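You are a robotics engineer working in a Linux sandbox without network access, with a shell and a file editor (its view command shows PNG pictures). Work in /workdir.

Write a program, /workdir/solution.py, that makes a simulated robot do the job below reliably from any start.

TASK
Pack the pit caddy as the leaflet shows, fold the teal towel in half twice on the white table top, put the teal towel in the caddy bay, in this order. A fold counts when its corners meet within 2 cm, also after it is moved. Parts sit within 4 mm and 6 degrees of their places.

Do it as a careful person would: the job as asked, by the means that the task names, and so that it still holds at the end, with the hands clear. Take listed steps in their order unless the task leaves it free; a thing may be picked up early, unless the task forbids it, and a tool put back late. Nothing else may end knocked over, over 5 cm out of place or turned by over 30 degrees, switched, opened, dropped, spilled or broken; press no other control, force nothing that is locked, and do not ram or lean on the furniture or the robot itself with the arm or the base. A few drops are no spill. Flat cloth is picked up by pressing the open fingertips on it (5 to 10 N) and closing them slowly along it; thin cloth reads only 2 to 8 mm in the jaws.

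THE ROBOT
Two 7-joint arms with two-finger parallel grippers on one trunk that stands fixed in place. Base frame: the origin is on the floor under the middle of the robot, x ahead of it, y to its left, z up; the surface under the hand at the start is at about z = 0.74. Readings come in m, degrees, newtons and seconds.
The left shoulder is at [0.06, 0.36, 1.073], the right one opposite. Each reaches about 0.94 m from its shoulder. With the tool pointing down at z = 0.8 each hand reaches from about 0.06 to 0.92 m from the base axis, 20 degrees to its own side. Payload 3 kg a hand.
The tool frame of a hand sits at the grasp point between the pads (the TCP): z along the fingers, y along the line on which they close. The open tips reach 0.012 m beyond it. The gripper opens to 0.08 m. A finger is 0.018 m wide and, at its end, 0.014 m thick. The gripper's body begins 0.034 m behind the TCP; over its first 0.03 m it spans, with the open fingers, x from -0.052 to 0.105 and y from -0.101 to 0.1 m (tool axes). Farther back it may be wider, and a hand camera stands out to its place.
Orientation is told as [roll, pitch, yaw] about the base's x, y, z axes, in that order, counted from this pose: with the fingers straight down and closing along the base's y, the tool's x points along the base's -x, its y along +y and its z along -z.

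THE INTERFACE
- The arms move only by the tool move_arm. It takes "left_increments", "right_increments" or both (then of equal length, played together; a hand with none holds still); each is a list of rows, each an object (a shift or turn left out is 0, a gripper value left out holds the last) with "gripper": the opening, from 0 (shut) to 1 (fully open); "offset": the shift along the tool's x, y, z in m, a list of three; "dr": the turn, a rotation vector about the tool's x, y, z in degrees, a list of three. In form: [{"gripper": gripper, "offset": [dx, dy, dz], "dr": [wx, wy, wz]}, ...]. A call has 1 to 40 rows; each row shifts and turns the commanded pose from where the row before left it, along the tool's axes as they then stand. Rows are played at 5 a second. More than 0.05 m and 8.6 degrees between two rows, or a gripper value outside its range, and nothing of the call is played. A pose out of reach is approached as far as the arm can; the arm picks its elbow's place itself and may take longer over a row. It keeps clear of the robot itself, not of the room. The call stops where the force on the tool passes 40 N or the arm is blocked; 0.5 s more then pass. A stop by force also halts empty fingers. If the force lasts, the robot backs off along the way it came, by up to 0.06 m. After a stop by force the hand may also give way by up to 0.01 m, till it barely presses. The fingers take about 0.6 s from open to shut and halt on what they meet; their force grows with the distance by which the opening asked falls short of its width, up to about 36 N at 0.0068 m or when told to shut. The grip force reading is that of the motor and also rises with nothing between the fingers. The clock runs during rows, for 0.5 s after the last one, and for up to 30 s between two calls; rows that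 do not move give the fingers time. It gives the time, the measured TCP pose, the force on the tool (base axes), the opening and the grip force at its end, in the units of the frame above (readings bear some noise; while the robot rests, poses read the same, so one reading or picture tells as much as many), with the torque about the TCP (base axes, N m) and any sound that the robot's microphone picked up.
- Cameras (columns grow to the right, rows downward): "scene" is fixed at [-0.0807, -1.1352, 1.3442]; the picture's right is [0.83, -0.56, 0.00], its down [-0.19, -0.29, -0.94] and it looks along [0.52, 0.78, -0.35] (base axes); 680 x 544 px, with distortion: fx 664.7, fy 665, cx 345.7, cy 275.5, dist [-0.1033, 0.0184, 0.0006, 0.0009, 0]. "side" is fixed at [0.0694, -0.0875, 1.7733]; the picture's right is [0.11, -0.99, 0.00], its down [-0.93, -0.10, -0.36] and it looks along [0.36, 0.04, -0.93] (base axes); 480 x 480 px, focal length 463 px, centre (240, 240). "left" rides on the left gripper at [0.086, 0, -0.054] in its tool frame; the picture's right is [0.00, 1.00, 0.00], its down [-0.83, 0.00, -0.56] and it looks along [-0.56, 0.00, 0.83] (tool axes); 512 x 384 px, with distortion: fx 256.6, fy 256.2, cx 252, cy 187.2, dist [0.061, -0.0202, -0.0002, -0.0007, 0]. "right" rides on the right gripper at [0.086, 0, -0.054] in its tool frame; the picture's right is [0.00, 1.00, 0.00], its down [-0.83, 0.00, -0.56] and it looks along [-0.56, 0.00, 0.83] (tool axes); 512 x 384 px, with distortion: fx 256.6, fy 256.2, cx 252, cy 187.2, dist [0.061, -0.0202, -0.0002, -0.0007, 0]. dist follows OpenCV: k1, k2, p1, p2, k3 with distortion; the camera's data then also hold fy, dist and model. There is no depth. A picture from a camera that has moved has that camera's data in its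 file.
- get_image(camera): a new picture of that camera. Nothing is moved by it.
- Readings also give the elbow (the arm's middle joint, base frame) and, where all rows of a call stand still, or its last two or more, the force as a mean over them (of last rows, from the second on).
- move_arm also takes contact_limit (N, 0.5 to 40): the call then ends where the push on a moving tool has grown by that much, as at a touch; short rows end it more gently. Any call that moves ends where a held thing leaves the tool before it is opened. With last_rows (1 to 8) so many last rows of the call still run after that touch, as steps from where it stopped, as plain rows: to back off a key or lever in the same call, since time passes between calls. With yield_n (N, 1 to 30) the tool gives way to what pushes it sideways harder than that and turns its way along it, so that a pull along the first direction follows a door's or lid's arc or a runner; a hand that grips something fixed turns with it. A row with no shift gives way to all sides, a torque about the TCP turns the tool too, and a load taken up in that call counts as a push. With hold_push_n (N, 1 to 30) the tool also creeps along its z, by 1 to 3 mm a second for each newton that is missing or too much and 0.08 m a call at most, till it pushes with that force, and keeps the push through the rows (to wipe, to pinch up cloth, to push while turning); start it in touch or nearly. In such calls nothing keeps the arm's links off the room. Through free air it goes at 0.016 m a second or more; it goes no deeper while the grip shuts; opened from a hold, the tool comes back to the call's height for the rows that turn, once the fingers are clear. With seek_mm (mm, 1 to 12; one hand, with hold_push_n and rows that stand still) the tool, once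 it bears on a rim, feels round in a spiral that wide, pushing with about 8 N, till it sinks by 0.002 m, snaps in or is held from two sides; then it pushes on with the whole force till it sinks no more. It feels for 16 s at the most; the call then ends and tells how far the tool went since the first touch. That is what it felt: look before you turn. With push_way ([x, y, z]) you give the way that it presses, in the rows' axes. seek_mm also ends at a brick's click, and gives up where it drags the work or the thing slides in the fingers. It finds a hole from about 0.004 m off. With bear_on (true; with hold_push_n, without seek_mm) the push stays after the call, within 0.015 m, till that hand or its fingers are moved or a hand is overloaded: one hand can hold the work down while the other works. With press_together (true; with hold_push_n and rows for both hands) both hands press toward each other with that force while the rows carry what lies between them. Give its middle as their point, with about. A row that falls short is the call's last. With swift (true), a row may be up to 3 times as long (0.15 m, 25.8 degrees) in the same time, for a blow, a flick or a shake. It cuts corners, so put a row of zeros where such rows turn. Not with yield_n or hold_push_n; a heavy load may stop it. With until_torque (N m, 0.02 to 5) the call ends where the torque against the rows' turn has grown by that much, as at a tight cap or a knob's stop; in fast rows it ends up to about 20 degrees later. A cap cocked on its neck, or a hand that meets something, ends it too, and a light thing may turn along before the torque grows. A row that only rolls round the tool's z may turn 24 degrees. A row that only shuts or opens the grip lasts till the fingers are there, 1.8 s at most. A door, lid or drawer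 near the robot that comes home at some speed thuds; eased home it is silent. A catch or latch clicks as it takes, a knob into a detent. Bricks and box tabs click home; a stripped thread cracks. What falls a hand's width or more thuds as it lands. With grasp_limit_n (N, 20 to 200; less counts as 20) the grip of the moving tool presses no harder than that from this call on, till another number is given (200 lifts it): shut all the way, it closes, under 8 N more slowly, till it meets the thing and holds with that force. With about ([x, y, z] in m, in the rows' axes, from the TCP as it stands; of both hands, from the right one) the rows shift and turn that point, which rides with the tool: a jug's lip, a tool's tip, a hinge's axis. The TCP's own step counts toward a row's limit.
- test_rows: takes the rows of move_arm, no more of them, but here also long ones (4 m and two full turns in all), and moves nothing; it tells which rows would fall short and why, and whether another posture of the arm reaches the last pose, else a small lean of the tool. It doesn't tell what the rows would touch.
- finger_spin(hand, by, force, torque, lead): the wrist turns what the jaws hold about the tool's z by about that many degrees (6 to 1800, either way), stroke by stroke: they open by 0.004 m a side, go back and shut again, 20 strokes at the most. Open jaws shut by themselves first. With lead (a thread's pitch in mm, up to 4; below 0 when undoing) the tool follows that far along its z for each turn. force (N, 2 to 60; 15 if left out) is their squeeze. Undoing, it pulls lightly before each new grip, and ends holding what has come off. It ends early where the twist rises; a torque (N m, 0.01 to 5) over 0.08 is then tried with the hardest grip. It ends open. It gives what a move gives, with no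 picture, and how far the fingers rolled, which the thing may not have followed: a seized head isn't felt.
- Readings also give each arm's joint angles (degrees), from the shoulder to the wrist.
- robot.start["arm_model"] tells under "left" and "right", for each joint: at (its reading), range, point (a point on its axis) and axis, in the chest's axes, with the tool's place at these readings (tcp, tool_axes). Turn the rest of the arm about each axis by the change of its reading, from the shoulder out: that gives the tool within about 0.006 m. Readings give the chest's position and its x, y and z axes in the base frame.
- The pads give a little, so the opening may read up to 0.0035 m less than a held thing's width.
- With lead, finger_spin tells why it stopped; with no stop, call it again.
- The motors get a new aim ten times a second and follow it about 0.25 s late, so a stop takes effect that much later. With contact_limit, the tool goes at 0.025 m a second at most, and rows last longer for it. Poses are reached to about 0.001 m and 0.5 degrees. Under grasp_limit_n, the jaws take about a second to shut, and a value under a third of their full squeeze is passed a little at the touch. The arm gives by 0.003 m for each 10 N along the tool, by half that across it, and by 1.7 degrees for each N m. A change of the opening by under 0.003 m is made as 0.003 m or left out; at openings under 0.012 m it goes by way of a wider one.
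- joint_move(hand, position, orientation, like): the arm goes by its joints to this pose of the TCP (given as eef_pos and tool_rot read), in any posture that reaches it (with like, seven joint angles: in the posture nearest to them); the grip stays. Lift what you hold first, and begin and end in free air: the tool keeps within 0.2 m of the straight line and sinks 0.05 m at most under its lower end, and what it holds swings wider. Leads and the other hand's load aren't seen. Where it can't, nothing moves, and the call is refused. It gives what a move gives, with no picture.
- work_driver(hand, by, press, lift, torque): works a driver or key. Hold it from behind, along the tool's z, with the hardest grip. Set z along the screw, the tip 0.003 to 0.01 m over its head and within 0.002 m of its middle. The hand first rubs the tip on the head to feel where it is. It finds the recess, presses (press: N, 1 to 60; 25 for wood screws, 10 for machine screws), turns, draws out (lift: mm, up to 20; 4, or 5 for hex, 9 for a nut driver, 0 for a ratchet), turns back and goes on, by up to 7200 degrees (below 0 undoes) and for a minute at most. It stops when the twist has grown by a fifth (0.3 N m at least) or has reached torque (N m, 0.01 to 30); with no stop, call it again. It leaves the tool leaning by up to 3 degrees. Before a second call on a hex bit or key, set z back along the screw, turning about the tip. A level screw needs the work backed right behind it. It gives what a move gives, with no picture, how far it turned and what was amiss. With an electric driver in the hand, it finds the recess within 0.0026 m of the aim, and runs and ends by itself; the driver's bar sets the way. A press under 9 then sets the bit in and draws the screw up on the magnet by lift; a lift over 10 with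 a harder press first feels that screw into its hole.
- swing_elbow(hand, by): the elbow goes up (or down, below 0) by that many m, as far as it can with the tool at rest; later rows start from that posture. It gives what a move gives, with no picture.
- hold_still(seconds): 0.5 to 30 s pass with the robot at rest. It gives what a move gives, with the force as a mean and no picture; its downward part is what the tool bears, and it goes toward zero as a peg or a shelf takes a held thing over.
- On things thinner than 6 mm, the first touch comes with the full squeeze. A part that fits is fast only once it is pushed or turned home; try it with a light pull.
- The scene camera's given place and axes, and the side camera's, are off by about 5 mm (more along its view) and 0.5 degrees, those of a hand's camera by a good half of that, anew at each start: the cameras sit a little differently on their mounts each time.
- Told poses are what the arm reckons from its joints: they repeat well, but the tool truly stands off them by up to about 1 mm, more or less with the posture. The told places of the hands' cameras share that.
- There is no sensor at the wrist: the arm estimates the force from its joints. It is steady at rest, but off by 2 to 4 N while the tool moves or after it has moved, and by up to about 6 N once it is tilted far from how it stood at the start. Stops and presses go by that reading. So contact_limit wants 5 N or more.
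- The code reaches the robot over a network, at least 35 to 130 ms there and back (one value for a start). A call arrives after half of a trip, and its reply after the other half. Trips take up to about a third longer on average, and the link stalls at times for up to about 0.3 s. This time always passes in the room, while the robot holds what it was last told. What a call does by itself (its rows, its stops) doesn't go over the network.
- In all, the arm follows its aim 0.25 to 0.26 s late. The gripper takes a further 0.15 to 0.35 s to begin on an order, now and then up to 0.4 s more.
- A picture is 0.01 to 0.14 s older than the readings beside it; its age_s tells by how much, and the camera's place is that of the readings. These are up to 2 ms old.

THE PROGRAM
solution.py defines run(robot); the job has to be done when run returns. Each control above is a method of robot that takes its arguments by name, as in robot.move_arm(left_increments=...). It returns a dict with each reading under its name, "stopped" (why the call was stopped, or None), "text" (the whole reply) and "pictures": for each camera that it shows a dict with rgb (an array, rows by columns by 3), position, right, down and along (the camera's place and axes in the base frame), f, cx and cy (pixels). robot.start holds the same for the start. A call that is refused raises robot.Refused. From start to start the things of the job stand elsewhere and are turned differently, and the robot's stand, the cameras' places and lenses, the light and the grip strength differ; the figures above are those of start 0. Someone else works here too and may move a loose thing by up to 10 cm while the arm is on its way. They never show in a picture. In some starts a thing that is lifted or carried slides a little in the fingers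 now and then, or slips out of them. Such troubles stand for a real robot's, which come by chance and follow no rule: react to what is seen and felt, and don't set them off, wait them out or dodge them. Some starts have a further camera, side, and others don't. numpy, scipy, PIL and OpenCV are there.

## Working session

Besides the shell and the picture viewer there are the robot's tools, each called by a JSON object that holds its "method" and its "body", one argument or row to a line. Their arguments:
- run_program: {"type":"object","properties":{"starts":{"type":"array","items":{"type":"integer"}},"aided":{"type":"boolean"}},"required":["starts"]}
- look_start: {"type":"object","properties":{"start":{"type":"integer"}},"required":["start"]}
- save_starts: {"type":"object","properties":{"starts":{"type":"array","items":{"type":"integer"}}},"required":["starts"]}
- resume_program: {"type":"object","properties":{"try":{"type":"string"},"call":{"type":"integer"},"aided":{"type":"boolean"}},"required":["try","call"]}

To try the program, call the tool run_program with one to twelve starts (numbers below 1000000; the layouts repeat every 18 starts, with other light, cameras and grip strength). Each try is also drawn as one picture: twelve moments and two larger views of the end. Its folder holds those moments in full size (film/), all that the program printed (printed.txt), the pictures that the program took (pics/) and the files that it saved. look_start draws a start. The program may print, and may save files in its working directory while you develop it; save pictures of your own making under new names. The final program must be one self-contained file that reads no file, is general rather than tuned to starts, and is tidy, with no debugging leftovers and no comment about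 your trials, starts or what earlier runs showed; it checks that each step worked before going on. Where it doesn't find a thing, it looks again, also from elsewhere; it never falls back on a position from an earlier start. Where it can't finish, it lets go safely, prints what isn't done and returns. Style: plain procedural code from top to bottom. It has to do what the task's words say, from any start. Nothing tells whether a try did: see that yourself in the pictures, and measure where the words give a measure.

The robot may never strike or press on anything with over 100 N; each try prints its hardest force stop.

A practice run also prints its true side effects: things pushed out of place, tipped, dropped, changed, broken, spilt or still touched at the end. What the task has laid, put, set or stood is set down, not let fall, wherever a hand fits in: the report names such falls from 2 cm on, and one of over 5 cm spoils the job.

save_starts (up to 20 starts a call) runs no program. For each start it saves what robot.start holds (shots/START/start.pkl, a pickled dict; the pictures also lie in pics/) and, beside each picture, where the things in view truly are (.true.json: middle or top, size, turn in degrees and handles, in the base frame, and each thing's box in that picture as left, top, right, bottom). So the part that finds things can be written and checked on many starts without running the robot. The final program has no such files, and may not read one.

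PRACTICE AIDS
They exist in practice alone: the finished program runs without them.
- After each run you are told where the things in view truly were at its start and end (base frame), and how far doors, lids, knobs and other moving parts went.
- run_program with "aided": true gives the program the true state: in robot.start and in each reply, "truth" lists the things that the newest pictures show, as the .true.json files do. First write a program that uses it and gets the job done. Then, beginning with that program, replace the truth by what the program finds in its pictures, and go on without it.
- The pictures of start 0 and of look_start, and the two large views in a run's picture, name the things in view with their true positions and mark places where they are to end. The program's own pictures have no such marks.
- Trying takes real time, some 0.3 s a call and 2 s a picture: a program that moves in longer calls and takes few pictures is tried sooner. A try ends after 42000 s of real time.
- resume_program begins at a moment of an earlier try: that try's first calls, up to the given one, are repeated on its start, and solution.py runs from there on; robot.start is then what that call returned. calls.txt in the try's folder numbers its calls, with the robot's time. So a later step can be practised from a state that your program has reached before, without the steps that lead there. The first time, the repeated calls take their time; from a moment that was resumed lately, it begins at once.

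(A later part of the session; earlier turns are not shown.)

{"method": "run_program", "body": {
  "starts": [0,2,3,5,6,8,10,12,13,16],
  "aided": true
}}

```text
start 0: the program ran to its end; ended at 1063 s after 637 calls; force stops 2, the hardest at 40 N; side effects: none; picture: runs/059_start0/film.png
truly, at the start (base frame, m): white dish wheel middle [0.401, -0.104, 0.752], turned -163.0 degrees; white dish wheel middle [0.381, -0.009, 0.752], turned -73.0 degrees; white dish wheel middle [0.522, -0.069, 0.752], turned 60.0 degrees; white dish wheel middle [0.614, -0.023, 0.752], turned -75.0 degrees; red oil bottle middle [0.305, -0.12, 0.784], turned 99.0 degrees; yellow oil bottle middle [0.663, 0.083, 0.784], turned 179.0 degrees; green oil bottle middle [0.4, -0.232, 0.784], turned -148.0 degrees; purple oil bottle middle [0.53, -0.155, 0.784], turned -168.0 degrees; short race pack middle [0.52, -0.224, 0.788], turned -136.0 degrees; short race pack middle [0.629, -0.112, 0.788], turned -123.0 degrees; teal towel middle [0.697, -0.257, 0.759], its own corners [[0.663, -0.213, 0.744], [0.61, -0.301, 0.741], [0.785, -0.3, 0.741], [0.756, -0.135, 0.741]], 24% lying open; white table top top [0.6, -0.25, 0.74], turned -90.0 degrees; caddy bay top [0.408, 0.18, 0.744], turned -90.0 degrees; leaflet middle [0.795, 0.13, 0.873], turned -88.0 degrees; pit caddy middle [0.46, 0.18, 0.799], turned -90.0 degrees; yellow club t-shirt middle [0.475, -0.608, 0.776], its own corners (two of the hem, then the upper outer ends) [[0.396, -0.607, 0.742], [0.468, -0.597, 0.742], [0.522, -0.7, 0.741], [0.42, -0.525, 0.741]], the middle of its top edge [0.556, -0.62, 0.745], 19% lying open
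truly, at the end (base frame, m): white dish wheel middle [0.553, 0.268, 0.806], turned 147.0 degrees; white dish wheel middle [0.553, 0.268, 0.756], turned -123.0 degrees; white dish wheel middle [0.554, 0.269, 0.781], turned -169.0 degrees; white dish wheel middle [0.553, 0.269, 0.831], turned 15.0 degrees; red oil bottle middle [0.527, 0.209, 0.788], turned 38.0 degrees; yellow oil bottle middle [0.579, 0.209, 0.788], turned 118.0 degrees; green oil bottle middle [0.527, 0.079, 0.788], turned -118.0 degrees; purple oil bottle middle [0.579, 0.079, 0.788], turned 163.0 degrees; short race pack middle [0.554, 0.123, 0.792], turned 90.0 degrees; short race pack middle [0.553, 0.165, 0.792], turned -90.0 degrees; teal towel middle [0.497, -0.306, 0.743], its own corners [[0.698, -0.35, 0.753], [0.696, -0.359, 0.741], [0.357, -0.155, 0.741], [0.361, -0.153, 0.742]], 51% lying open; white table top top [0.6, -0.25, 0.74], turned -90.0 degrees; caddy bay top [0.408, 0.181, 0.744], turned -90.0 degrees; yellow club t-shirt middle [0.475, -0.608, 0.776], its own corners (two of the hem, then the upper outer ends) [[0.396, -0.607, 0.742], [0.468, -0.597, 0.742], [0.522, -0.7, 0.741], [0.42, -0.525, 0.741]], the middle of its top edge [0.556, -0.62, 0.745], 19% lying open; pit caddy middle [0.46, 0.181, 0.799], turned -90.0 degrees
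Not done: the towel could not be folded neatly
calls 637 looks 119 filled 10

start 2: the program ran to its end; ended at 1345 s after 881 calls; force stops 0; side effects: none; picture: runs/059_start2/film.png
truly, at the start (base frame, m): white dish wheel middle [0.253, -0.037, 0.752], turned -6.0 degrees; white dish wheel middle [0.348, 0.006, 0.752], turned -29.0 degrees; white dish wheel middle [0.458, 0.005, 0.752], turned -83.0 degrees; white dish wheel middle [0.624, -0.046, 0.752], turned -88.0 degrees; red oil bottle middle [0.318, -0.192, 0.784], turned 82.0 degrees; yellow oil bottle middle [0.515, -0.079, 0.784], turned -96.0 degrees; green oil bottle middle [0.353, -0.1, 0.784], turned -170.0 degrees; purple oil bottle middle [0.503, -0.134, 0.784], turned -153.0 degrees; short race pack middle [0.44, -0.071, 0.788], turned -86.0 degrees; short race pack middle [0.593, -0.113, 0.788], turned -96.0 degrees; teal towel middle [0.676, -0.183, 0.762], its own corners [[0.639, -0.149, 0.741], [0.561, -0.23, 0.743], [0.774, -0.243, 0.741], [0.74, -0.051, 0.741]], 28% lying open; white table top top [0.55, -0.2, 0.74], turned -90.0 degrees; caddy bay top [0.358, 0.23, 0.744], turned -90.0 degrees; leaflet middle [0.717, 0.21, 0.873], turned -90.0 degrees; pit caddy middle [0.41, 0.23, 0.799], turned -90.0 degrees; yellow club t-shirt middle [0.425, -0.558, 0.776], its own corners (two of the hem, then the upper outer ends) [[0.346, -0.558, 0.742], [0.417, -0.547, 0.742], [0.472, -0.65, 0.741], [0.37, -0.475, 0.741]], the middle of its top edge [0.506, -0.57, 0.745], 19% lying open
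truly, at the end (base frame, m): white dish wheel middle [0.505, 0.318, 0.781], turned 74.0 degrees; white dish wheel middle [0.505, 0.318, 0.806], turned -151.0 degrees; white dish wheel middle [0.505, 0.318, 0.756], turned 123.0 degrees; white dish wheel middle [0.506, 0.318, 0.831], turned 161.0 degrees; red oil bottle middle [0.479, 0.259, 0.788], turned 21.0 degrees; yellow oil bottle middle [0.531, 0.258, 0.788], turned -129.0 degrees; green oil bottle middle [0.478, 0.128, 0.788], turned -141.0 degrees; purple oil bottle middle [0.53, 0.128, 0.788], turned -180.0 degrees; short race pack middle [0.504, 0.172, 0.792], turned -90.0 degrees; short race pack middle [0.504, 0.214, 0.792], turned -90.0 degrees; teal towel middle [0.436, -0.242, 0.747], its own corners [[0.343, -0.036, 0.745], [0.449, -0.201, 0.741], [0.642, -0.347, 0.741], [0.444, -0.398, 0.75]], 42% lying open; white table top top [0.55, -0.2, 0.74], turned -90.0 degrees; caddy bay top [0.359, 0.231, 0.744], turned -90.0 degrees; yellow club t-shirt middle [0.425, -0.558, 0.776], its own corners (two of the hem, then the upper outer ends) [[0.346, -0.558, 0.742], [0.417, -0.547, 0.742], [0.472, -0.65, 0.741], [0.37, -0.475, 0.741]], the middle of its top edge [0.506, -0.57, 0.745], 19% lying open; pit caddy middle [0.411, 0.23, 0.799], turned -90.0 degrees; leaflet middle [0.717, 0.21, 0.873], turned -90.0 degrees
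Not done: the towel could not be folded neatly
calls 881 looks 177 filled 10

start 3: the program ran to its end; ended at 882 s after 578 calls; force stops 0; side effects: none; picture: runs/059_start3/film.png
truly, at the start (base frame, m): white dish wheel middle [0.324, 0.259, 0.752], turned 71.0 degrees; white dish wheel middle [0.341, 0.036, 0.752], turned -105.0 degrees; white dish wheel middle [0.495, 0.265, 0.752], turned -89.0 degrees; white dish wheel middle [0.536, 0.076, 0.752], turned 88.0 degrees; red oil bottle middle [0.393, 0.187, 0.784], turned -41.0 degrees; yellow oil bottle middle [0.658, 0.223, 0.784], turned -70.0 degrees; green oil bottle middle [0.428, 0.277, 0.784], turned 68.0 degrees; purple oil bottle middle [0.583, 0.223, 0.784], turned -142.0 degrees; short race pack middle [0.647, 0.335, 0.788], turned -14.0 degrees; short race pack middle [0.46, 0.141, 0.788], turned -29.0 degrees; teal towel middle [0.721, 0.013, 0.76], its own corners [[0.698, 0.044, 0.741], [0.654, -0.048, 0.741], [0.838, -0.044, 0.741], [0.827, 0.133, 0.741]], 29% lying open; white table top top [0.6, 0.05, 0.74], turned -90.0 degrees; caddy bay top [0.408, 0.48, 0.744], turned -90.0 degrees; pit caddy middle [0.46, 0.48, 0.799], turned -90.0 degrees; leaflet middle [0.802, 0.409, 0.873], turned -86.0 degrees; yellow club t-shirt middle [0.475, -0.308, 0.776], its own corners (two of the hem, then the upper outer ends) [[0.396, -0.308, 0.742], [0.467, -0.297, 0.742], [0.522, -0.4, 0.741], [0.42, -0.225, 0.741]], the middle of its top edge [0.556, -0.32, 0.745], 19% lying open
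truly, at the end (base frame, m): white dish wheel middle [0.552, 0.569, 0.831], turned 68.0 degrees; white dish wheel middle [0.553, 0.569, 0.781], turned -135.0 degrees; white dish wheel middle [0.552, 0.569, 0.806], turned -128.0 degrees; white dish wheel middle [0.553, 0.569, 0.756], turned 68.0 degrees; red oil bottle middle [0.527, 0.508, 0.788], turned 19.0 degrees; yellow oil bottle middle [0.579, 0.509, 0.788], turned -129.0 degrees; green oil bottle middle [0.527, 0.379, 0.788], turned 99.0 degrees; purple oil bottle middle [0.579, 0.379, 0.788], turned -172.0 degrees; short race pack middle [0.552, 0.465, 0.792], turned -89.0 degrees; short race pack middle [0.553, 0.423, 0.792], turned -90.0 degrees; teal towel middle [0.407, 0.48, 0.748], its own corners [[0.463, 0.385, 0.745], [0.464, 0.38, 0.747], [0.463, 0.382, 0.749], [0.461, 0.385, 0.751]], 26% lying open; white table top top [0.6, 0.05, 0.74], turned -90.0 degrees; caddy bay top [0.407, 0.48, 0.744], turned -90.0 degrees; folded yellow club t-shirt middle [0.455, -0.585, 0.771], turned -89.0 degrees; pit caddy middle [0.459, 0.48, 0.799], turned -90.0 degrees; folded yellow club t-shirt middle [0.465, -0.581, 0.75], turned -91.0 degrees
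calls 578 looks 121 filled 10

start 5: the program ran to its end; ended at 1141 s after 714 calls; force stops 0; side effects: none; picture: runs/059_start5/film.png
truly, at the start (base frame, m): white dish wheel middle [0.367, -0.01, 0.752], turned 130.0 degrees; white dish wheel middle [0.511, -0.106, 0.752], turned 11.0 degrees; white dish wheel middle [0.484, -0.005, 0.752], turned -86.0 degrees; white dish wheel middle [0.61, -0.01, 0.752], turned -99.0 degrees; red oil bottle middle [0.33, -0.081, 0.784], turned -6.0 degrees; yellow oil bottle middle [0.411, -0.24, 0.784], turned -91.0 degrees; green oil bottle middle [0.385, -0.092, 0.784], turned 16.0 degrees; purple oil bottle middle [0.41, -0.149, 0.784], turned -67.0 degrees; short race pack middle [0.598, -0.155, 0.788], turned -149.0 degrees; short race pack middle [0.639, -0.087, 0.788], turned -100.0 degrees; teal towel middle [0.742, -0.288, 0.76], its own corners [[0.724, -0.264, 0.749], [0.644, -0.312, 0.741], [0.836, -0.367, 0.741], [0.815, -0.204, 0.742]], 23% lying open; white table top top [0.6, -0.25, 0.74], turned -90.0 degrees; caddy bay top [0.408, 0.18, 0.744], turned -90.0 degrees; leaflet middle [0.805, 0.114, 0.873], turned -91.0 degrees; pit caddy middle [0.46, 0.18, 0.799], turned -90.0 degrees; yellow club t-shirt middle [0.475, -0.608, 0.776], its own corners (two of the hem, then the upper outer ends) [[0.396, -0.607, 0.742], [0.468, -0.597, 0.742], [0.522, -0.7, 0.741], [0.42, -0.525, 0.741]], the middle of its top edge [0.556, -0.62, 0.745], 19% lying open
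truly, at the end (base frame, m): white dish wheel middle [0.551, 0.268, 0.831], turned 130.0 degrees; white dish wheel middle [0.551, 0.268, 0.806], turned 142.0 degrees; white dish wheel middle [0.552, 0.268, 0.756], turned -95.0 degrees; white dish wheel middle [0.552, 0.268, 0.781], turned -169.0 degrees; red oil bottle middle [0.526, 0.208, 0.788], turned -77.0 degrees; yellow oil bottle middle [0.578, 0.208, 0.788], turned -148.0 degrees; green oil bottle middle [0.527, 0.078, 0.788], turned 45.0 degrees; purple oil bottle middle [0.578, 0.078, 0.788], turned -96.0 degrees; short race pack middle [0.552, 0.122, 0.792], turned 90.0 degrees; short race pack middle [0.552, 0.164, 0.792], turned -90.0 degrees; teal towel middle [0.406, 0.179, 0.748], its own corners [[0.462, 0.088, 0.745], [0.455, 0.077, 0.745], [0.466, 0.078, 0.748], [0.466, 0.083, 0.757]], 27% lying open; white table top top [0.6, -0.25, 0.74], turned -90.0 degrees; caddy bay top [0.406, 0.179, 0.744], turned -90.0 degrees; yellow club t-shirt middle [0.475, -0.608, 0.776], its own corners (two of the hem, then the upper outer ends) [[0.396, -0.607, 0.742], [0.468, -0.597, 0.742], [0.522, -0.7, 0.741], [0.42, -0.525, 0.741]], the middle of its top edge [0.556, -0.62, 0.745], 19% lying open; pit caddy middle [0.458, 0.18, 0.799], turned -90.0 degrees
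calls 714 looks 146 filled 10

start 6: the program ran to its end; ended at 1083 s after 687 calls; force stops 0; side effects: none; picture: runs/059_start6/film.png
truly, at the start (base frame, m): white dish wheel middle [0.278, 0.251, 0.752], turned -173.0 degrees; white dish wheel middle [0.381, 0.017, 0.752], turned -110.0 degrees; white dish wheel middle [0.485, 0.247, 0.752], turned -66.0 degrees; white dish wheel middle [0.587, 0.241, 0.752], turned 130.0 degrees; red oil bottle middle [0.557, 0.166, 0.784], turned -55.0 degrees; yellow oil bottle middle [0.313, 0.175, 0.784], turned -91.0 degrees; green oil bottle middle [0.271, 0.078, 0.784], turned -43.0 degrees; purple oil bottle middle [0.408, 0.255, 0.784], turned 175.0 degrees; short race pack middle [0.418, 0.138, 0.788], turned 116.0 degrees; short race pack middle [0.495, 0.117, 0.788], turned 79.0 degrees; teal towel middle [0.688, 0.023, 0.763], its own corners [[0.676, 0.065, 0.75], [0.6, -0.009, 0.741], [0.793, -0.041, 0.741], [0.768, 0.109, 0.749]], 22% lying open; white table top top [0.55, 0.0, 0.74], turned -90.0 degrees; caddy bay top [0.358, 0.43, 0.744], turned -90.0 degrees; pit caddy middle [0.41, 0.43, 0.799], turned -90.0 degrees; leaflet middle [0.759, 0.371, 0.873], turned -88.0 degrees; yellow club t-shirt middle [0.425, -0.358, 0.776], its own corners (two of the hem, then the upper outer ends) [[0.346, -0.358, 0.742], [0.417, -0.347, 0.742], [0.472, -0.45, 0.741], [0.37, -0.275, 0.741]], the middle of its top edge [0.506, -0.37, 0.745], 19% lying open
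truly, at the end (base frame, m): white dish wheel middle [0.501, 0.516, 0.831], turned 128.0 degrees; white dish wheel middle [0.501, 0.516, 0.756], turned 180.0 degrees; white dish wheel middle [0.501, 0.517, 0.781], turned -66.0 degrees; white dish wheel middle [0.501, 0.516, 0.806], turned -168.0 degrees; red oil bottle middle [0.475, 0.457, 0.788], turned 5.0 degrees; yellow oil bottle middle [0.528, 0.457, 0.788], turned -151.0 degrees; green oil bottle middle [0.475, 0.326, 0.788], turned -73.0 degrees; purple oil bottle middle [0.527, 0.327, 0.788], turned 146.0 degrees; short race pack middle [0.501, 0.413, 0.792], turned 90.0 degrees; short race pack middle [0.501, 0.371, 0.792], turned 89.0 degrees; teal towel middle [0.54, 0.052, 0.747], its own corners [[0.395, 0.146, 0.743], [0.397, 0.147, 0.741], [0.592, -0.153, 0.752], [0.7, -0.059, 0.741]], 55% lying open; white table top top [0.55, 0.0, 0.74], turned -90.0 degrees; caddy bay top [0.355, 0.429, 0.744], turned -90.0 degrees; folded yellow club t-shirt middle [0.405, -0.635, 0.771], turned -89.0 degrees; pit caddy middle [0.407, 0.429, 0.799], turned -90.0 degrees; yellow club t-shirt middle [0.425, -0.358, 0.776], its own corners (two of the hem, then the upper outer ends) [[0.346, -0.358, 0.742], [0.417, -0.347, 0.742], [0.472, -0.45, 0.741], [0.37, -0.275, 0.741]], the middle of its top edge [0.506, -0.37, 0.745], 19% lying open
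Not done: the towel could not be folded neatly
calls 687 looks 134 filled 10

start 8: the program ran to its end; ended at 852 s after 607 calls; force stops 0; side effects: none; picture: runs/059_start8/film.png
truly, at the start (base frame, m): white dish wheel middle [0.461, 0.114, 0.752], turned 160.0 degrees; white dish wheel middle [0.39, 0.24, 0.752], turned -103.0 degrees; white dish wheel middle [0.491, 0.24, 0.752], turned -93.0 degrees; white dish wheel middle [0.574, 0.243, 0.752], turned -80.0 degrees; red oil bottle middle [0.275, 0.071, 0.784], turned 70.0 degrees; yellow oil bottle middle [0.546, 0.173, 0.784], turned 116.0 degrees; green oil bottle middle [0.47, 0.038, 0.784], turned -141.0 degrees; purple oil bottle middle [0.388, 0.044, 0.784], turned -88.0 degrees; short race pack middle [0.538, 0.063, 0.788], turned 98.0 degrees; short race pack middle [0.593, 0.123, 0.788], turned -83.0 degrees; teal towel middle [0.65, -0.032, 0.761], its own corners [[0.611, 0.019, 0.749], [0.575, -0.091, 0.741], [0.779, -0.059, 0.741], [0.736, 0.092, 0.741]], 27% lying open; white table top top [0.55, 0.0, 0.74], turned -90.0 degrees; caddy bay top [0.358, 0.43, 0.744], turned -90.0 degrees; pit caddy middle [0.41, 0.43, 0.799], turned -90.0 degrees; leaflet middle [0.754, 0.418, 0.873], turned -91.0 degrees; yellow club t-shirt middle [0.425, -0.358, 0.776], its own corners (two of the hem, then the upper outer ends) [[0.346, -0.358, 0.742], [0.417, -0.347, 0.742], [0.472, -0.45, 0.741], [0.37, -0.275, 0.741]], the middle of its top edge [0.506, -0.37, 0.745], 19% lying open
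truly, at the end (base frame, m): white dish wheel middle [0.502, 0.52, 0.831], turned -146.0 degrees; white dish wheel middle [0.502, 0.52, 0.756], turned -102.0 degrees; white dish wheel middle [0.502, 0.52, 0.781], turned -126.0 degrees; white dish wheel middle [0.502, 0.52, 0.806], turned 53.0 degrees; red oil bottle middle [0.476, 0.459, 0.788], turned 131.0 degrees; yellow oil bottle middle [0.529, 0.46, 0.788], turned 60.0 degrees; green oil bottle middle [0.478, 0.33, 0.788], turned -116.0 degrees; purple oil bottle middle [0.529, 0.33, 0.788], turned -118.0 degrees; short race pack middle [0.503, 0.373, 0.792], turned 90.0 degrees; short race pack middle [0.503, 0.416, 0.792], turned -90.0 degrees; teal towel middle [0.352, 0.433, 0.748], its own corners [[0.292, 0.338, 0.756], [0.289, 0.337, 0.752], [0.291, 0.338, 0.746], [0.29, 0.34, 0.745]], 25% lying open; white table top top [0.55, 0.0, 0.74], turned -90.0 degrees; caddy bay top [0.357, 0.431, 0.744], turned -90.0 degrees; folded yellow club t-shirt middle [0.405, -0.635, 0.771], turned -89.0 degrees; pit caddy middle [0.409, 0.431, 0.799], turned -90.0 degrees; yellow club t-shirt middle [0.425, -0.358, 0.776], its own corners (two of the hem, then the upper outer ends) [[0.346, -0.358, 0.742], [0.417, -0.347, 0.742], [0.472, -0.45, 0.741], [0.37, -0.275, 0.741]], the middle of its top edge [0.506, -0.37, 0.745], 19% lying open
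calls 607 looks 141 filled 10

start 10: the program ran to its end; ended at 1101 s after 680 calls; force stops 0; side effects: none; picture: runs/059_start10/film.png
truly, at the start (base frame, m): white dish wheel middle [0.326, 0.119, 0.752], turned -103.0 degrees; white dish wheel middle [0.442, -0.139, 0.752], turned 2.0 degrees; white dish wheel middle [0.556, -0.058, 0.752], turned -5.0 degrees; white dish wheel middle [0.638, 0.138, 0.752], turned -66.0 degrees; red oil bottle middle [0.482, -0.015, 0.784], turned 64.0 degrees; yellow oil bottle middle [0.456, 0.07, 0.784], turned 68.0 degrees; green oil bottle middle [0.485, 0.152, 0.784], turned -163.0 degrees; purple oil bottle middle [0.597, 0.039, 0.784], turned -42.0 degrees; short race pack middle [0.547, 0.119, 0.788], turned 170.0 degrees; short race pack middle [0.672, 0.048, 0.788], turned -74.0 degrees; teal towel middle [0.718, -0.098, 0.758], its own corners [[0.684, -0.073, 0.745], [0.609, -0.164, 0.741], [0.84, -0.164, 0.741], [0.76, -0.012, 0.743]], 29% lying open; white table top top [0.6, -0.1, 0.74], turned -90.0 degrees; caddy bay top [0.408, 0.33, 0.744], turned -90.0 degrees; pit caddy middle [0.46, 0.33, 0.799], turned -90.0 degrees; leaflet middle [0.794, 0.349, 0.873], turned -90.0 degrees; yellow club t-shirt middle [0.475, -0.458, 0.776], its own corners (two of the hem, then the upper outer ends) [[0.396, -0.457, 0.742], [0.468, -0.447, 0.742], [0.522, -0.55, 0.741], [0.42, -0.375, 0.741]], the middle of its top edge [0.556, -0.47, 0.745], 19% lying open
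truly, at the end (base frame, m): white dish wheel middle [0.554, 0.417, 0.756], turned -103.0 degrees; white dish wheel middle [0.555, 0.417, 0.781], turned 82.0 degrees; white dish wheel middle [0.554, 0.417, 0.831], turned -26.0 degrees; white dish wheel middle [0.554, 0.417, 0.806], turned 64.0 degrees; red oil bottle middle [0.528, 0.357, 0.788], turned 124.0 degrees; yellow oil bottle middle [0.58, 0.357, 0.788], turned 8.0 degrees; green oil bottle middle [0.528, 0.227, 0.788], turned -133.0 degrees; purple oil bottle middle [0.579, 0.227, 0.788], turned -72.0 degrees; short race pack middle [0.554, 0.313, 0.792], turned 90.0 degrees; short race pack middle [0.553, 0.271, 0.792], turned -90.0 degrees; teal towel middle [0.595, -0.119, 0.746], its own corners [[0.691, 0.07, 0.741], [0.501, 0.067, 0.741], [0.469, -0.313, 0.741], [0.685, -0.306, 0.741]], 78% lying open; white table top top [0.6, -0.1, 0.74], turned -90.0 degrees; caddy bay top [0.408, 0.329, 0.744], turned -90.0 degrees; yellow club t-shirt middle [0.475, -0.458, 0.776], its own corners (two of the hem, then the upper outer ends) [[0.396, -0.457, 0.742], [0.468, -0.447, 0.742], [0.522, -0.55, 0.741], [0.42, -0.375, 0.741]], the middle of its top edge [0.556, -0.47, 0.745], 19% lying open; pit caddy middle [0.46, 0.329, 0.799], turned -90.0 degrees; folded yellow club t-shirt middle [0.455, -0.735, 0.771], turned -89.0 degrees
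Not done: the towel could not be folded neatly
calls 680 looks 124 filled 10

start 12: the program ran to its end; ended at 1212 s after 741 calls; force stops 1, the hardest at 44 N; side effects: none; picture: runs/059_start12/film.png
truly, at the start (base frame, m): white dish wheel middle [0.276, 0.047, 0.752], turned 35.0 degrees; white dish wheel middle [0.362, -0.075, 0.752], turned 121.0 degrees; white dish wheel middle [0.446, 0.041, 0.752], turned -4.0 degrees; white dish wheel middle [0.55, 0.048, 0.752], turned -94.0 degrees; red oil bottle middle [0.302, -0.156, 0.784], turned 13.0 degrees; yellow oil bottle middle [0.452, -0.126, 0.784], turned 164.0 degrees; green oil bottle middle [0.625, 0.068, 0.784], turned -124.0 degrees; purple oil bottle middle [0.571, -0.077, 0.784], turned 77.0 degrees; short race pack middle [0.372, 0.017, 0.788], turned -133.0 degrees; short race pack middle [0.546, -0.022, 0.788], turned -104.0 degrees; teal towel middle [0.707, -0.195, 0.759], its own corners [[0.666, -0.142, 0.741], [0.6, -0.239, 0.741], [0.827, -0.268, 0.741], [0.763, -0.109, 0.741]], 26% lying open; white table top top [0.55, -0.2, 0.74], turned -90.0 degrees; caddy bay top [0.358, 0.23, 0.744], turned -90.0 degrees; pit caddy middle [0.41, 0.23, 0.799], turned -90.0 degrees; leaflet middle [0.767, 0.206, 0.873], turned -90.0 degrees; yellow club t-shirt middle [0.425, -0.558, 0.776], its own corners (two of the hem, then the upper outer ends) [[0.346, -0.558, 0.742], [0.417, -0.547, 0.742], [0.472, -0.65, 0.741], [0.37, -0.475, 0.741]], the middle of its top edge [0.506, -0.57, 0.745], 19% lying open
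truly, at the end (base frame, m): white dish wheel middle [0.502, 0.32, 0.756], turned 66.0 degrees; white dish wheel middle [0.501, 0.32, 0.831], turned -155.0 degrees; white dish wheel middle [0.502, 0.32, 0.781], turned 67.0 degrees; white dish wheel middle [0.502, 0.32, 0.806], turned 7.0 degrees; red oil bottle middle [0.476, 0.26, 0.788], turned -47.0 degrees; yellow oil bottle middle [0.528, 0.26, 0.788], turned 108.0 degrees; green oil bottle middle [0.477, 0.13, 0.788], turned -93.0 degrees; purple oil bottle middle [0.528, 0.13, 0.788], turned 48.0 degrees; short race pack middle [0.502, 0.215, 0.792], turned -90.0 degrees; short race pack middle [0.502, 0.174, 0.792], turned -90.0 degrees; teal towel middle [0.629, -0.137, 0.75], its own corners [[0.738, -0.337, 0.741], [0.608, -0.24, 0.756], [0.512, 0.052, 0.749], [0.5, -0.101, 0.741]], 39% lying open; white table top top [0.55, -0.2, 0.74], turned -90.0 degrees; caddy bay top [0.356, 0.231, 0.744], turned -90.0 degrees; yellow club t-shirt middle [0.425, -0.558, 0.776], its own corners (two of the hem, then the upper outer ends) [[0.346, -0.558, 0.742], [0.417, -0.547, 0.742], [0.472, -0.65, 0.741], [0.37, -0.475, 0.741]], the middle of its top edge [0.506, -0.57, 0.745], 19% lying open; pit caddy middle [0.408, 0.231, 0.799], turned -90.0 degrees; leaflet middle [0.767, 0.206, 0.873], turned -90.0 degrees
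Not done: the towel could not be folded neatly
calls 741 looks 137 filled 10

start 13: the program ran to its end; ended at 1236 s after 839 calls; force stops 3, the hardest at 110 N; side effects: none; picture: runs/059_start13/film.png
truly, at the start (base frame, m): white dish wheel middle [0.347, 0.102, 0.752], turned 83.0 degrees; white dish wheel middle [0.499, -0.07, 0.752], turned -137.0 degrees; white dish wheel middle [0.452, 0.082, 0.752], turned -88.0 degrees; white dish wheel middle [0.701, 0.001, 0.752], turned -88.0 degrees; red oil bottle middle [0.273, 0.106, 0.784], turned -170.0 degrees; yellow oil bottle middle [0.319, -0.052, 0.784], turned -67.0 degrees; green oil bottle middle [0.444, 0.013, 0.784], turned 94.0 degrees; purple oil bottle middle [0.574, -0.142, 0.784], turned 41.0 degrees; short race pack middle [0.381, 0.034, 0.788], turned 73.0 degrees; short race pack middle [0.581, 0.016, 0.788], turned -76.0 degrees; teal towel middle [0.726, -0.171, 0.758], its own corners [[0.7, -0.144, 0.741], [0.669, -0.226, 0.741], [0.841, -0.203, 0.741], [0.796, -0.043, 0.741]], 25% lying open; white table top top [0.6, -0.15, 0.74], turned -90.0 degrees; caddy bay top [0.408, 0.28, 0.744], turned -90.0 degrees; pit caddy middle [0.46, 0.28, 0.799], turned -90.0 degrees; leaflet middle [0.786, 0.27, 0.873], turned -94.0 degrees
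truly, at the end (base frame, m): white dish wheel middle [0.549, 0.37, 0.781], turned 97.0 degrees; white dish wheel middle [0.55, 0.37, 0.756], turned -90.0 degrees; white dish wheel middle [0.549, 0.37, 0.806], turned 23.0 degrees; white dish wheel middle [0.549, 0.37, 0.831], turned -129.0 degrees; red oil bottle middle [0.524, 0.309, 0.788], turned 121.0 degrees; yellow oil bottle middle [0.576, 0.311, 0.788], turned -126.0 degrees; green oil bottle middle [0.526, 0.179, 0.788], turned 130.0 degrees; purple oil bottle middle [0.577, 0.18, 0.788], turned 12.0 degrees; short race pack middle [0.55, 0.266, 0.792], turned 91.0 degrees; short race pack middle [0.551, 0.224, 0.792], turned -89.0 degrees; teal towel middle [0.641, -0.311, 0.759], its own corners [[0.704, -0.345, 0.741], [0.606, -0.297, 0.758], [0.72, -0.324, 0.741], [0.706, -0.322, 0.741]], 18% lying open; white table top top [0.6, -0.15, 0.74], turned -90.0 degrees; caddy bay top [0.404, 0.28, 0.744], turned -89.0 degrees; yellow club t-shirt middle [0.475, -0.508, 0.776], its own corners (two of the hem, then the upper outer ends) [[0.396, -0.507, 0.742], [0.468, -0.497, 0.742], [0.522, -0.6, 0.741], [0.42, -0.425, 0.741]], the middle of its top edge [0.556, -0.52, 0.745], 19% lying open; pit caddy middle [0.456, 0.281, 0.799], turned -89.0 degrees; folded yellow club t-shirt middle [0.455, -0.785, 0.771], turned -89.0 degrees
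Not done: the towel could not be folded neatly
calls 839 looks 156 filled 10

start 16: the program ran to its end; ended at 1221 s after 781 calls; force stops 3, the hardest at 54 N; side effects: none; picture: runs/059_start16/film.png
truly, at the start (base frame, m): white dish wheel middle [0.381, 0.165, 0.752], turned 51.0 degrees; white dish wheel middle [0.468, 0.181, 0.752], turned -97.0 degrees; white dish wheel middle [0.568, 0.177, 0.752], turned -163.0 degrees; white dish wheel middle [0.666, 0.168, 0.752], turned 26.0 degrees; red oil bottle middle [0.467, -0.007, 0.784], turned -176.0 degrees; yellow oil bottle middle [0.66, 0.095, 0.784], turned 17.0 degrees; green oil bottle middle [0.604, 0.009, 0.784], turned -75.0 degrees; purple oil bottle middle [0.413, -0.031, 0.784], turned -103.0 degrees; short race pack middle [0.44, 0.076, 0.788], turned 119.0 degrees; short race pack middle [0.525, 0.058, 0.788], turned 79.0 degrees; teal towel middle [0.783, -0.041, 0.767], its own corners [[0.753, 0.011, 0.741], [0.677, -0.084, 0.747], [0.868, -0.072, 0.741], [0.831, 0.07, 0.745]], 19% lying open; white table top top [0.65, -0.05, 0.74], turned -90.0 degrees; caddy bay top [0.458, 0.38, 0.744], turned -90.0 degrees; pit caddy middle [0.51, 0.38, 0.799], turned -90.0 degrees; yellow club t-shirt middle [0.525, -0.408, 0.776], its own corners (two of the hem, then the upper outer ends) [[0.446, -0.407, 0.742], [0.518, -0.397, 0.742], [0.572, -0.5, 0.741], [0.47, -0.325, 0.741]], the middle of its top edge [0.606, -0.42, 0.745], 19% lying open; leaflet middle [0.834, 0.378, 0.873], turned -89.0 degrees
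truly, at the end (base frame, m): white dish wheel middle [0.604, 0.468, 0.756], turned -98.0 degrees; white dish wheel middle [0.605, 0.469, 0.781], turned 43.0 degrees; white dish wheel middle [0.604, 0.469, 0.831], turned -38.0 degrees; white dish wheel middle [0.604, 0.469, 0.806], turned -138.0 degrees; red oil bottle middle [0.579, 0.409, 0.788], turned -116.0 degrees; yellow oil bottle middle [0.631, 0.409, 0.788], turned -44.0 degrees; green oil bottle middle [0.578, 0.278, 0.788], turned -45.0 degrees; purple oil bottle middle [0.63, 0.278, 0.788], turned 67.0 degrees; short race pack middle [0.604, 0.365, 0.792], turned 90.0 degrees; short race pack middle [0.604, 0.323, 0.792], turned 90.0 degrees; teal towel middle [0.429, 0.028, 0.751], its own corners [[0.471, -0.136, 0.741], [0.354, -0.076, 0.753], [0.366, 0.021, 0.759], [0.577, 0.14, 0.748]], 53% lying open; white table top top [0.65, -0.05, 0.74], turned -90.0 degrees; caddy bay top [0.458, 0.38, 0.744], turned -90.0 degrees; yellow club t-shirt middle [0.525, -0.408, 0.776], its own corners (two of the hem, then the upper outer ends) [[0.446, -0.407, 0.742], [0.518, -0.397, 0.742], [0.572, -0.5, 0.741], [0.47, -0.325, 0.741]], the middle of its top edge [0.606, -0.42, 0.745], 19% lying open; pit caddy middle [0.51, 0.38, 0.799], turned -90.0 degrees; folded yellow club t-shirt middle [0.505, -0.684, 0.771], turned -89.0 degrees
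Not done: the towel could not be folded neatly
calls 781 looks 150 filled 10
```

```bash
cd /workdir; python3 w/rounds.py 059_start{0,2,3,5,6,8,10,12,13,16}
```

```text
== 059_start0
 311 Pr(0.40) nr4.5 lay
 335 Pr(0.94) nr2.6 lay
 359
 365 Plr(0.40,0.53) nl4.2 nr2.6 taut0.293 lay
 393 Plr(0.37,1) nl6.4 nr2.6 taut0.373 lay
 421
 427 Pr(0.43) nr5.8 lay
 451 Plr(0.82,0.41) nl2.9 nr2.9 taut0.374 lay
 479 Plr(0.99,0.34) nl2.6 nr4.8 taut0.342 lay
 507 Plr(0.97,0.20) nl2.2 nr4.2 taut0.357 GIVEUP
 533 Pl(0.5) nl2.6 <left hand out of reach, approached as fa> lay
 557 Plr(0.42,0.47) nl2.2 [stopped in row 5 (right hand): the force] [stopped in row 10 (right hand): the forc] nr3.5 taut0.421 lay
 587 Plr(0.41,0.99) nl2.6 nr2.2 taut0.328 lay
 615 FOLD1 nl2.9 [stopped in row 12 (right hand): the held] nr2.6 taut0.364 lay END 
== 059_start2
 505 Pr(0.42) nr3.5 lay
 529
 535 Plr(0.5,0.99) nl3.2 nr2.2 taut0.426 lay
 563
 569 Plr(0.46,0.45) nl3.2 nr2.7 taut0.422 lay
 597
 603 Plr(0.45,0.99) nl2.7 nr2.4 taut0.337 lay
 631
 637 Plr(0.5,0.71) nl3.2 nr2.4 taut0.334 lay
 665
 671 Plr(0.46,0.95) nl3.0 nr2.4 taut0.430 lay
 699 Plr(0.83,0.99) nl2.4 nr2.4 taut0.382 lay
 727
 733 Plr(0.46,0.75) nl3.0 nr2.2 taut0.383 lay
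 761
 767 Plr(0.42,0.99) nl3.0 nr2.4 taut0.344 lay
 795 Plr(0.93,0.5) nl2.4 nr1.6 taut0.413 lay
 823 Plr(0.45,0.98) nl3.5 nr2.4 taut0.343 lay
 851
 857 Plr(0.5,0.27) [stopped in row 9 (left hand): the held t] nl4.3 nr2.7 taut0.336 lay END 
== 059_start3
 330 Pl(0.40) nl9.6 lay
 354
 360 Pl(0.42) nl3.0 lay
 384
 390 Plr(0.40,0.47) nl3.6 nr2.1 taut0.380 lay
 418 Plr(0.44,0.99) nl8.4 nr2.4 taut0.376 lay
 446 FOLD1 nl2.4 nr2.4 taut0.364 lay
 472 [394. 142. 393. 121.] 7.7 bad Plr(0.99,0.83) nl2.4 nr2.4 taut0.364 lay
 500 FOLD1 nl2.4 nr2.4 taut0.381 lay
 526 [389. 137. 394. 136.] 8.3 ok FOLD2 nr3.3 lay
 547 [200. 142. 198. 138.] 7.2 ok DRAW nl6.3
 562 [199. 143. 198. 137.] 7.2 ok DRAW nl4.5
 577 [202. 139. 203. 138.] 2.9 ok DONE END 
== 059_start5
 424 Pr(0.44) nr5.0 lay
 448 Pr(0.66) nr4.6 lay
 472
 478 Plr(0.95,0.68) nl2.6 nr2.6 taut0.352 lay
 506 Plr(0.31,0.58) nl3.3 nr3.6 taut0.384 lay
 534
 540 Plr(0.75,0.56) nl0.0 nl0.0 nl2.3 nr3.3 taut0.382 lay
 580 Plr(0.80,0.97) nl2.3 nr2.3 taut0.371 lay
 608 Plr(0.85,0.91) nl2.3 nr2.3 taut0.366 lay
 636 FOLD1 nl2.3 nr2.3 taut0.373 lay
 662 [394. 136. 395. 131.] 8.3 ok FOLD2 nl3.6 lay
 683 [205. 142. 197. 137.] 6.3 ok DRAW nl6.3
 698 [203. 141. 199. 138.] 4.9 ok DRAW nl5.9
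 713 [204. 144. 205. 139.] 3.5 ok DONE END 
== 059_start6
 364 Pl(0.39) nl4.4 lay
 388
 394 Pl(0.45) nl3.3 lay
 418
 424 Plr(0.55,0.5) nl12.8 nr3.7 taut0.348 lay
 452 FOLD1 nl2.2 nr2.9 taut0.376 lay
 478 [393. 134. 395. 131.] 4.4 ok FOLD2 nr3.1 GIVEUP
 494 Plr(0.82,0.81) nl3.1 nr2.9 taut0.372 lay
 522 Plr(0.97,0.84) nl2.4 nr2.6 taut0.371 lay
 550 FOLD1 nl2.6 nr3.1 taut0.369 lay
 576 [397. 136. 391. 128.] 8.3 ok FOLD2 nl3.1 GIVEUP
 592 Plr(0.59,0.79) nl3.1 nr2.9 taut0.331 lay
 622 Plr(0.56,0.50) nl4.8 nr2.9 taut0.363 lay
 652
 658 Plr(0.39,0.37) nl4.0 nr0.0 nr3.3 taut0.362 lay END 
== 059_start8
 437 Plr(0.44,0.22) nl2.6 [stopped in row 7 (right hand): the held ] nr4.5 taut0.315 lay
 466 Plr(0.5,0.91) nl2.9 nr2.9 taut0.376 lay
 494 FOLD1 cant Plr(0.99,0.98) nl2.2 nr2.6 taut0.385 lay
 522
 528 FOLD1 nl2.9 nr2.2 taut0.362 lay
 554 [392. 133. 396. 137.] 7.3 ok FOLD2 nl4.2 lay
 576 [195. 138. 202. 138.] 2.6 ok DRAW nl3.8
 591 [199. 139. 198. 138.] 3 ok DRAW nl3.8
 606 [198. 139. 202. 139.] 2.7 ok DONE END 
== 059_start10
 335 Pr(0.39) nr7.9 lay
 359
 365
 371 Plr(0.19,0.46) nl4.4 nr1.8 taut0.332 lay
 399 Plr(0.97,0.64) nl2.3 nr2.1 taut0.250 lay
 427 Plr(0.99,0.78) nl2.9 nr2.3 taut0.253 lay
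 455 Plr(0.34,0.85) nl2.3 nr2.3 taut0.248 lay
 483 Plr(0.97,0.94) nl2.3 nr2.3 taut0.241 lay
 511 Plr(0.98,0.94) nl2.3 nr2.9 taut0.253 lay
 539 Plr(0.99,0.80) nl2.3 nr8.5 taut0.229 lay
 567 Plr(0.72,0.82) nl2.1 nr7.0 taut0.299 lay
 595 Plr(0.28,0.24) nl3.0 nr6.5 taut0.281 lay
 623 Plr(0.39,0.32) nl3.5 nr3.0 taut0.311 lay
 651
 657 Plr(0.41,0.97) nl3.1 nr2.3 taut0.340 lay END 
== 059_start12
 377 [stopped in row 14 (left hand): the arm w] Pr(0.29) nr6.8 lay
 401
 407 Plr(0.44,0.74) nl6.3 nr6.8 taut0.273 lay
 435
 441 Pl(0.33) nl5.9 lay <left hand out of reach, approached as fa> <left hand out of reach, approached as fa>
 469 Pl(0.49) nl4.3 lay
 493 Plr(0.97,0.80) nl4.1 nr2.2 [stopped in row 2 (left hand): the force ] taut0.142 lay
 522 Plr(0.34,0.50) nl6.3 nr0.0 nr2.3 [stopped in row 5 (left hand): the held t] taut0.213 GIVEUP
 554 [stopped in row 13 (left hand): the arm w] Pr(0.34) nr4.3 lay
 578
 584 Plr(0.39,0.48) nl1.8 nr2.3 taut0.451 lay
 612
 618 Plr(0.66,0.31) nl2.5 nr2.5 taut0.326 lay
 646 Plr(0.37,0.39) nl2.3 nr6.1 taut0.325 lay
 674 Plr(0.44,0.5) nl0.0 nl2.5 nr12.8 taut0.397 lay
 708
 714 Plr(0.83,0.47) nl2.3 nr3.6 taut0.449 lay [stopped in row 20 (left hand): the arm w] [stopped in row 3 (left hand): the arm wa] [stopped in row 4 (left hand): the arm wa] END 
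== 059_start13
 381 Pr(0.42) nr2.2 lay
 405 Plr(0.5,0.45) nl2.5 nr2.7 taut0.416 lay
 433 Plr(0.67,0.90) nl2.5 nr2.2 taut0.351 lay
 461 FOLD1 nl2.1 nr3.0 taut0.375 lay
 487 [393. 136. 391. 133.] 5.9 ok FOLD2 [stopped in row 4 (right hand): the force] nr4.3 lay
 509 [256. 167. 408. 153.] 61 bad
 515
 521
 527 Plr(0.47,0.89) nl0.0 nl0.0 nl0.0 <left hand out of reach, approached as fa> <left hand out of reach, approached as fa> <left hand out of reach, approached as fa>
 565
 571
 577 Plr(0.24,0.81) nl4.2 nr1.1 nr0.0 nr0.0
 609
 615
 621 Plr(0.5,0.59) <left hand out of reach, approached as fa> nl0.0 <left hand out of reach, approached as fa> nl0.0 <left hand out of reach, approached as fa> nl0.0 <left hand out of reach, approached as fa> <left hand out of reach, approached as fa> <left hand out of reach, approached as fa> <left hand out of reach, approached as fa> [stopped in row 13 (left hand): the arm w] [stopped in row 3 (left hand): the arm wa] [stopped in row 3 (left hand): the arm wa]
 664
 670
 676 Plr(0.45,0.35) nl5.6 nr3.4 taut0.181 lay
 704
 710
 716 Pl(0.5) nl0.0 nl0.0 nl0.0
 763
 769 Pr(0.37) nr6.5 lay
 793
 799
 805 Pr(0.47) nr0.0 nr0.0 nr0.0 END 
== 059_start16
 445 Pr(0.5) nr3.6 lay
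 469 Plr(0.43,0.48) nl2.4 nr3.2 taut0.414 lay
 497
 503 Plr(0.48,0.98) nl2.4 nr2.8 taut0.367 lay
 531 Plr(0.49,0.49) nl3.2 nr2.8 taut0.33 lay
 559 Plr(0.48,0.65) [stopped in row 11 (left hand): the force] nl2.8 nr1.2 nr2.8 taut0.364 GIVEUP
 592 Pl(0.23) nl3.2 lay
 616 Pl(0.56) nl8.4 lay
 640 Plr(0.45,0.39) nl3.6 nr0.0 nr0.0 [stopped in row 4 (right hand): the force] [stopped in row 13 (right hand): the forc] nr0.0
 674 Plr(0.5,0.49) nl3.6 nr6.0 taut0.168 lay
 702 Plr(0.39,0.47) nl4.8 nr6.4 taut0.176 lay
 730 Plr(0.5,0.45) nl4.0 nr7.6 taut0.209 lay
 758 Plr(0.99,0.33) nl2.8 nr2.8 taut0.226 lay END 
```

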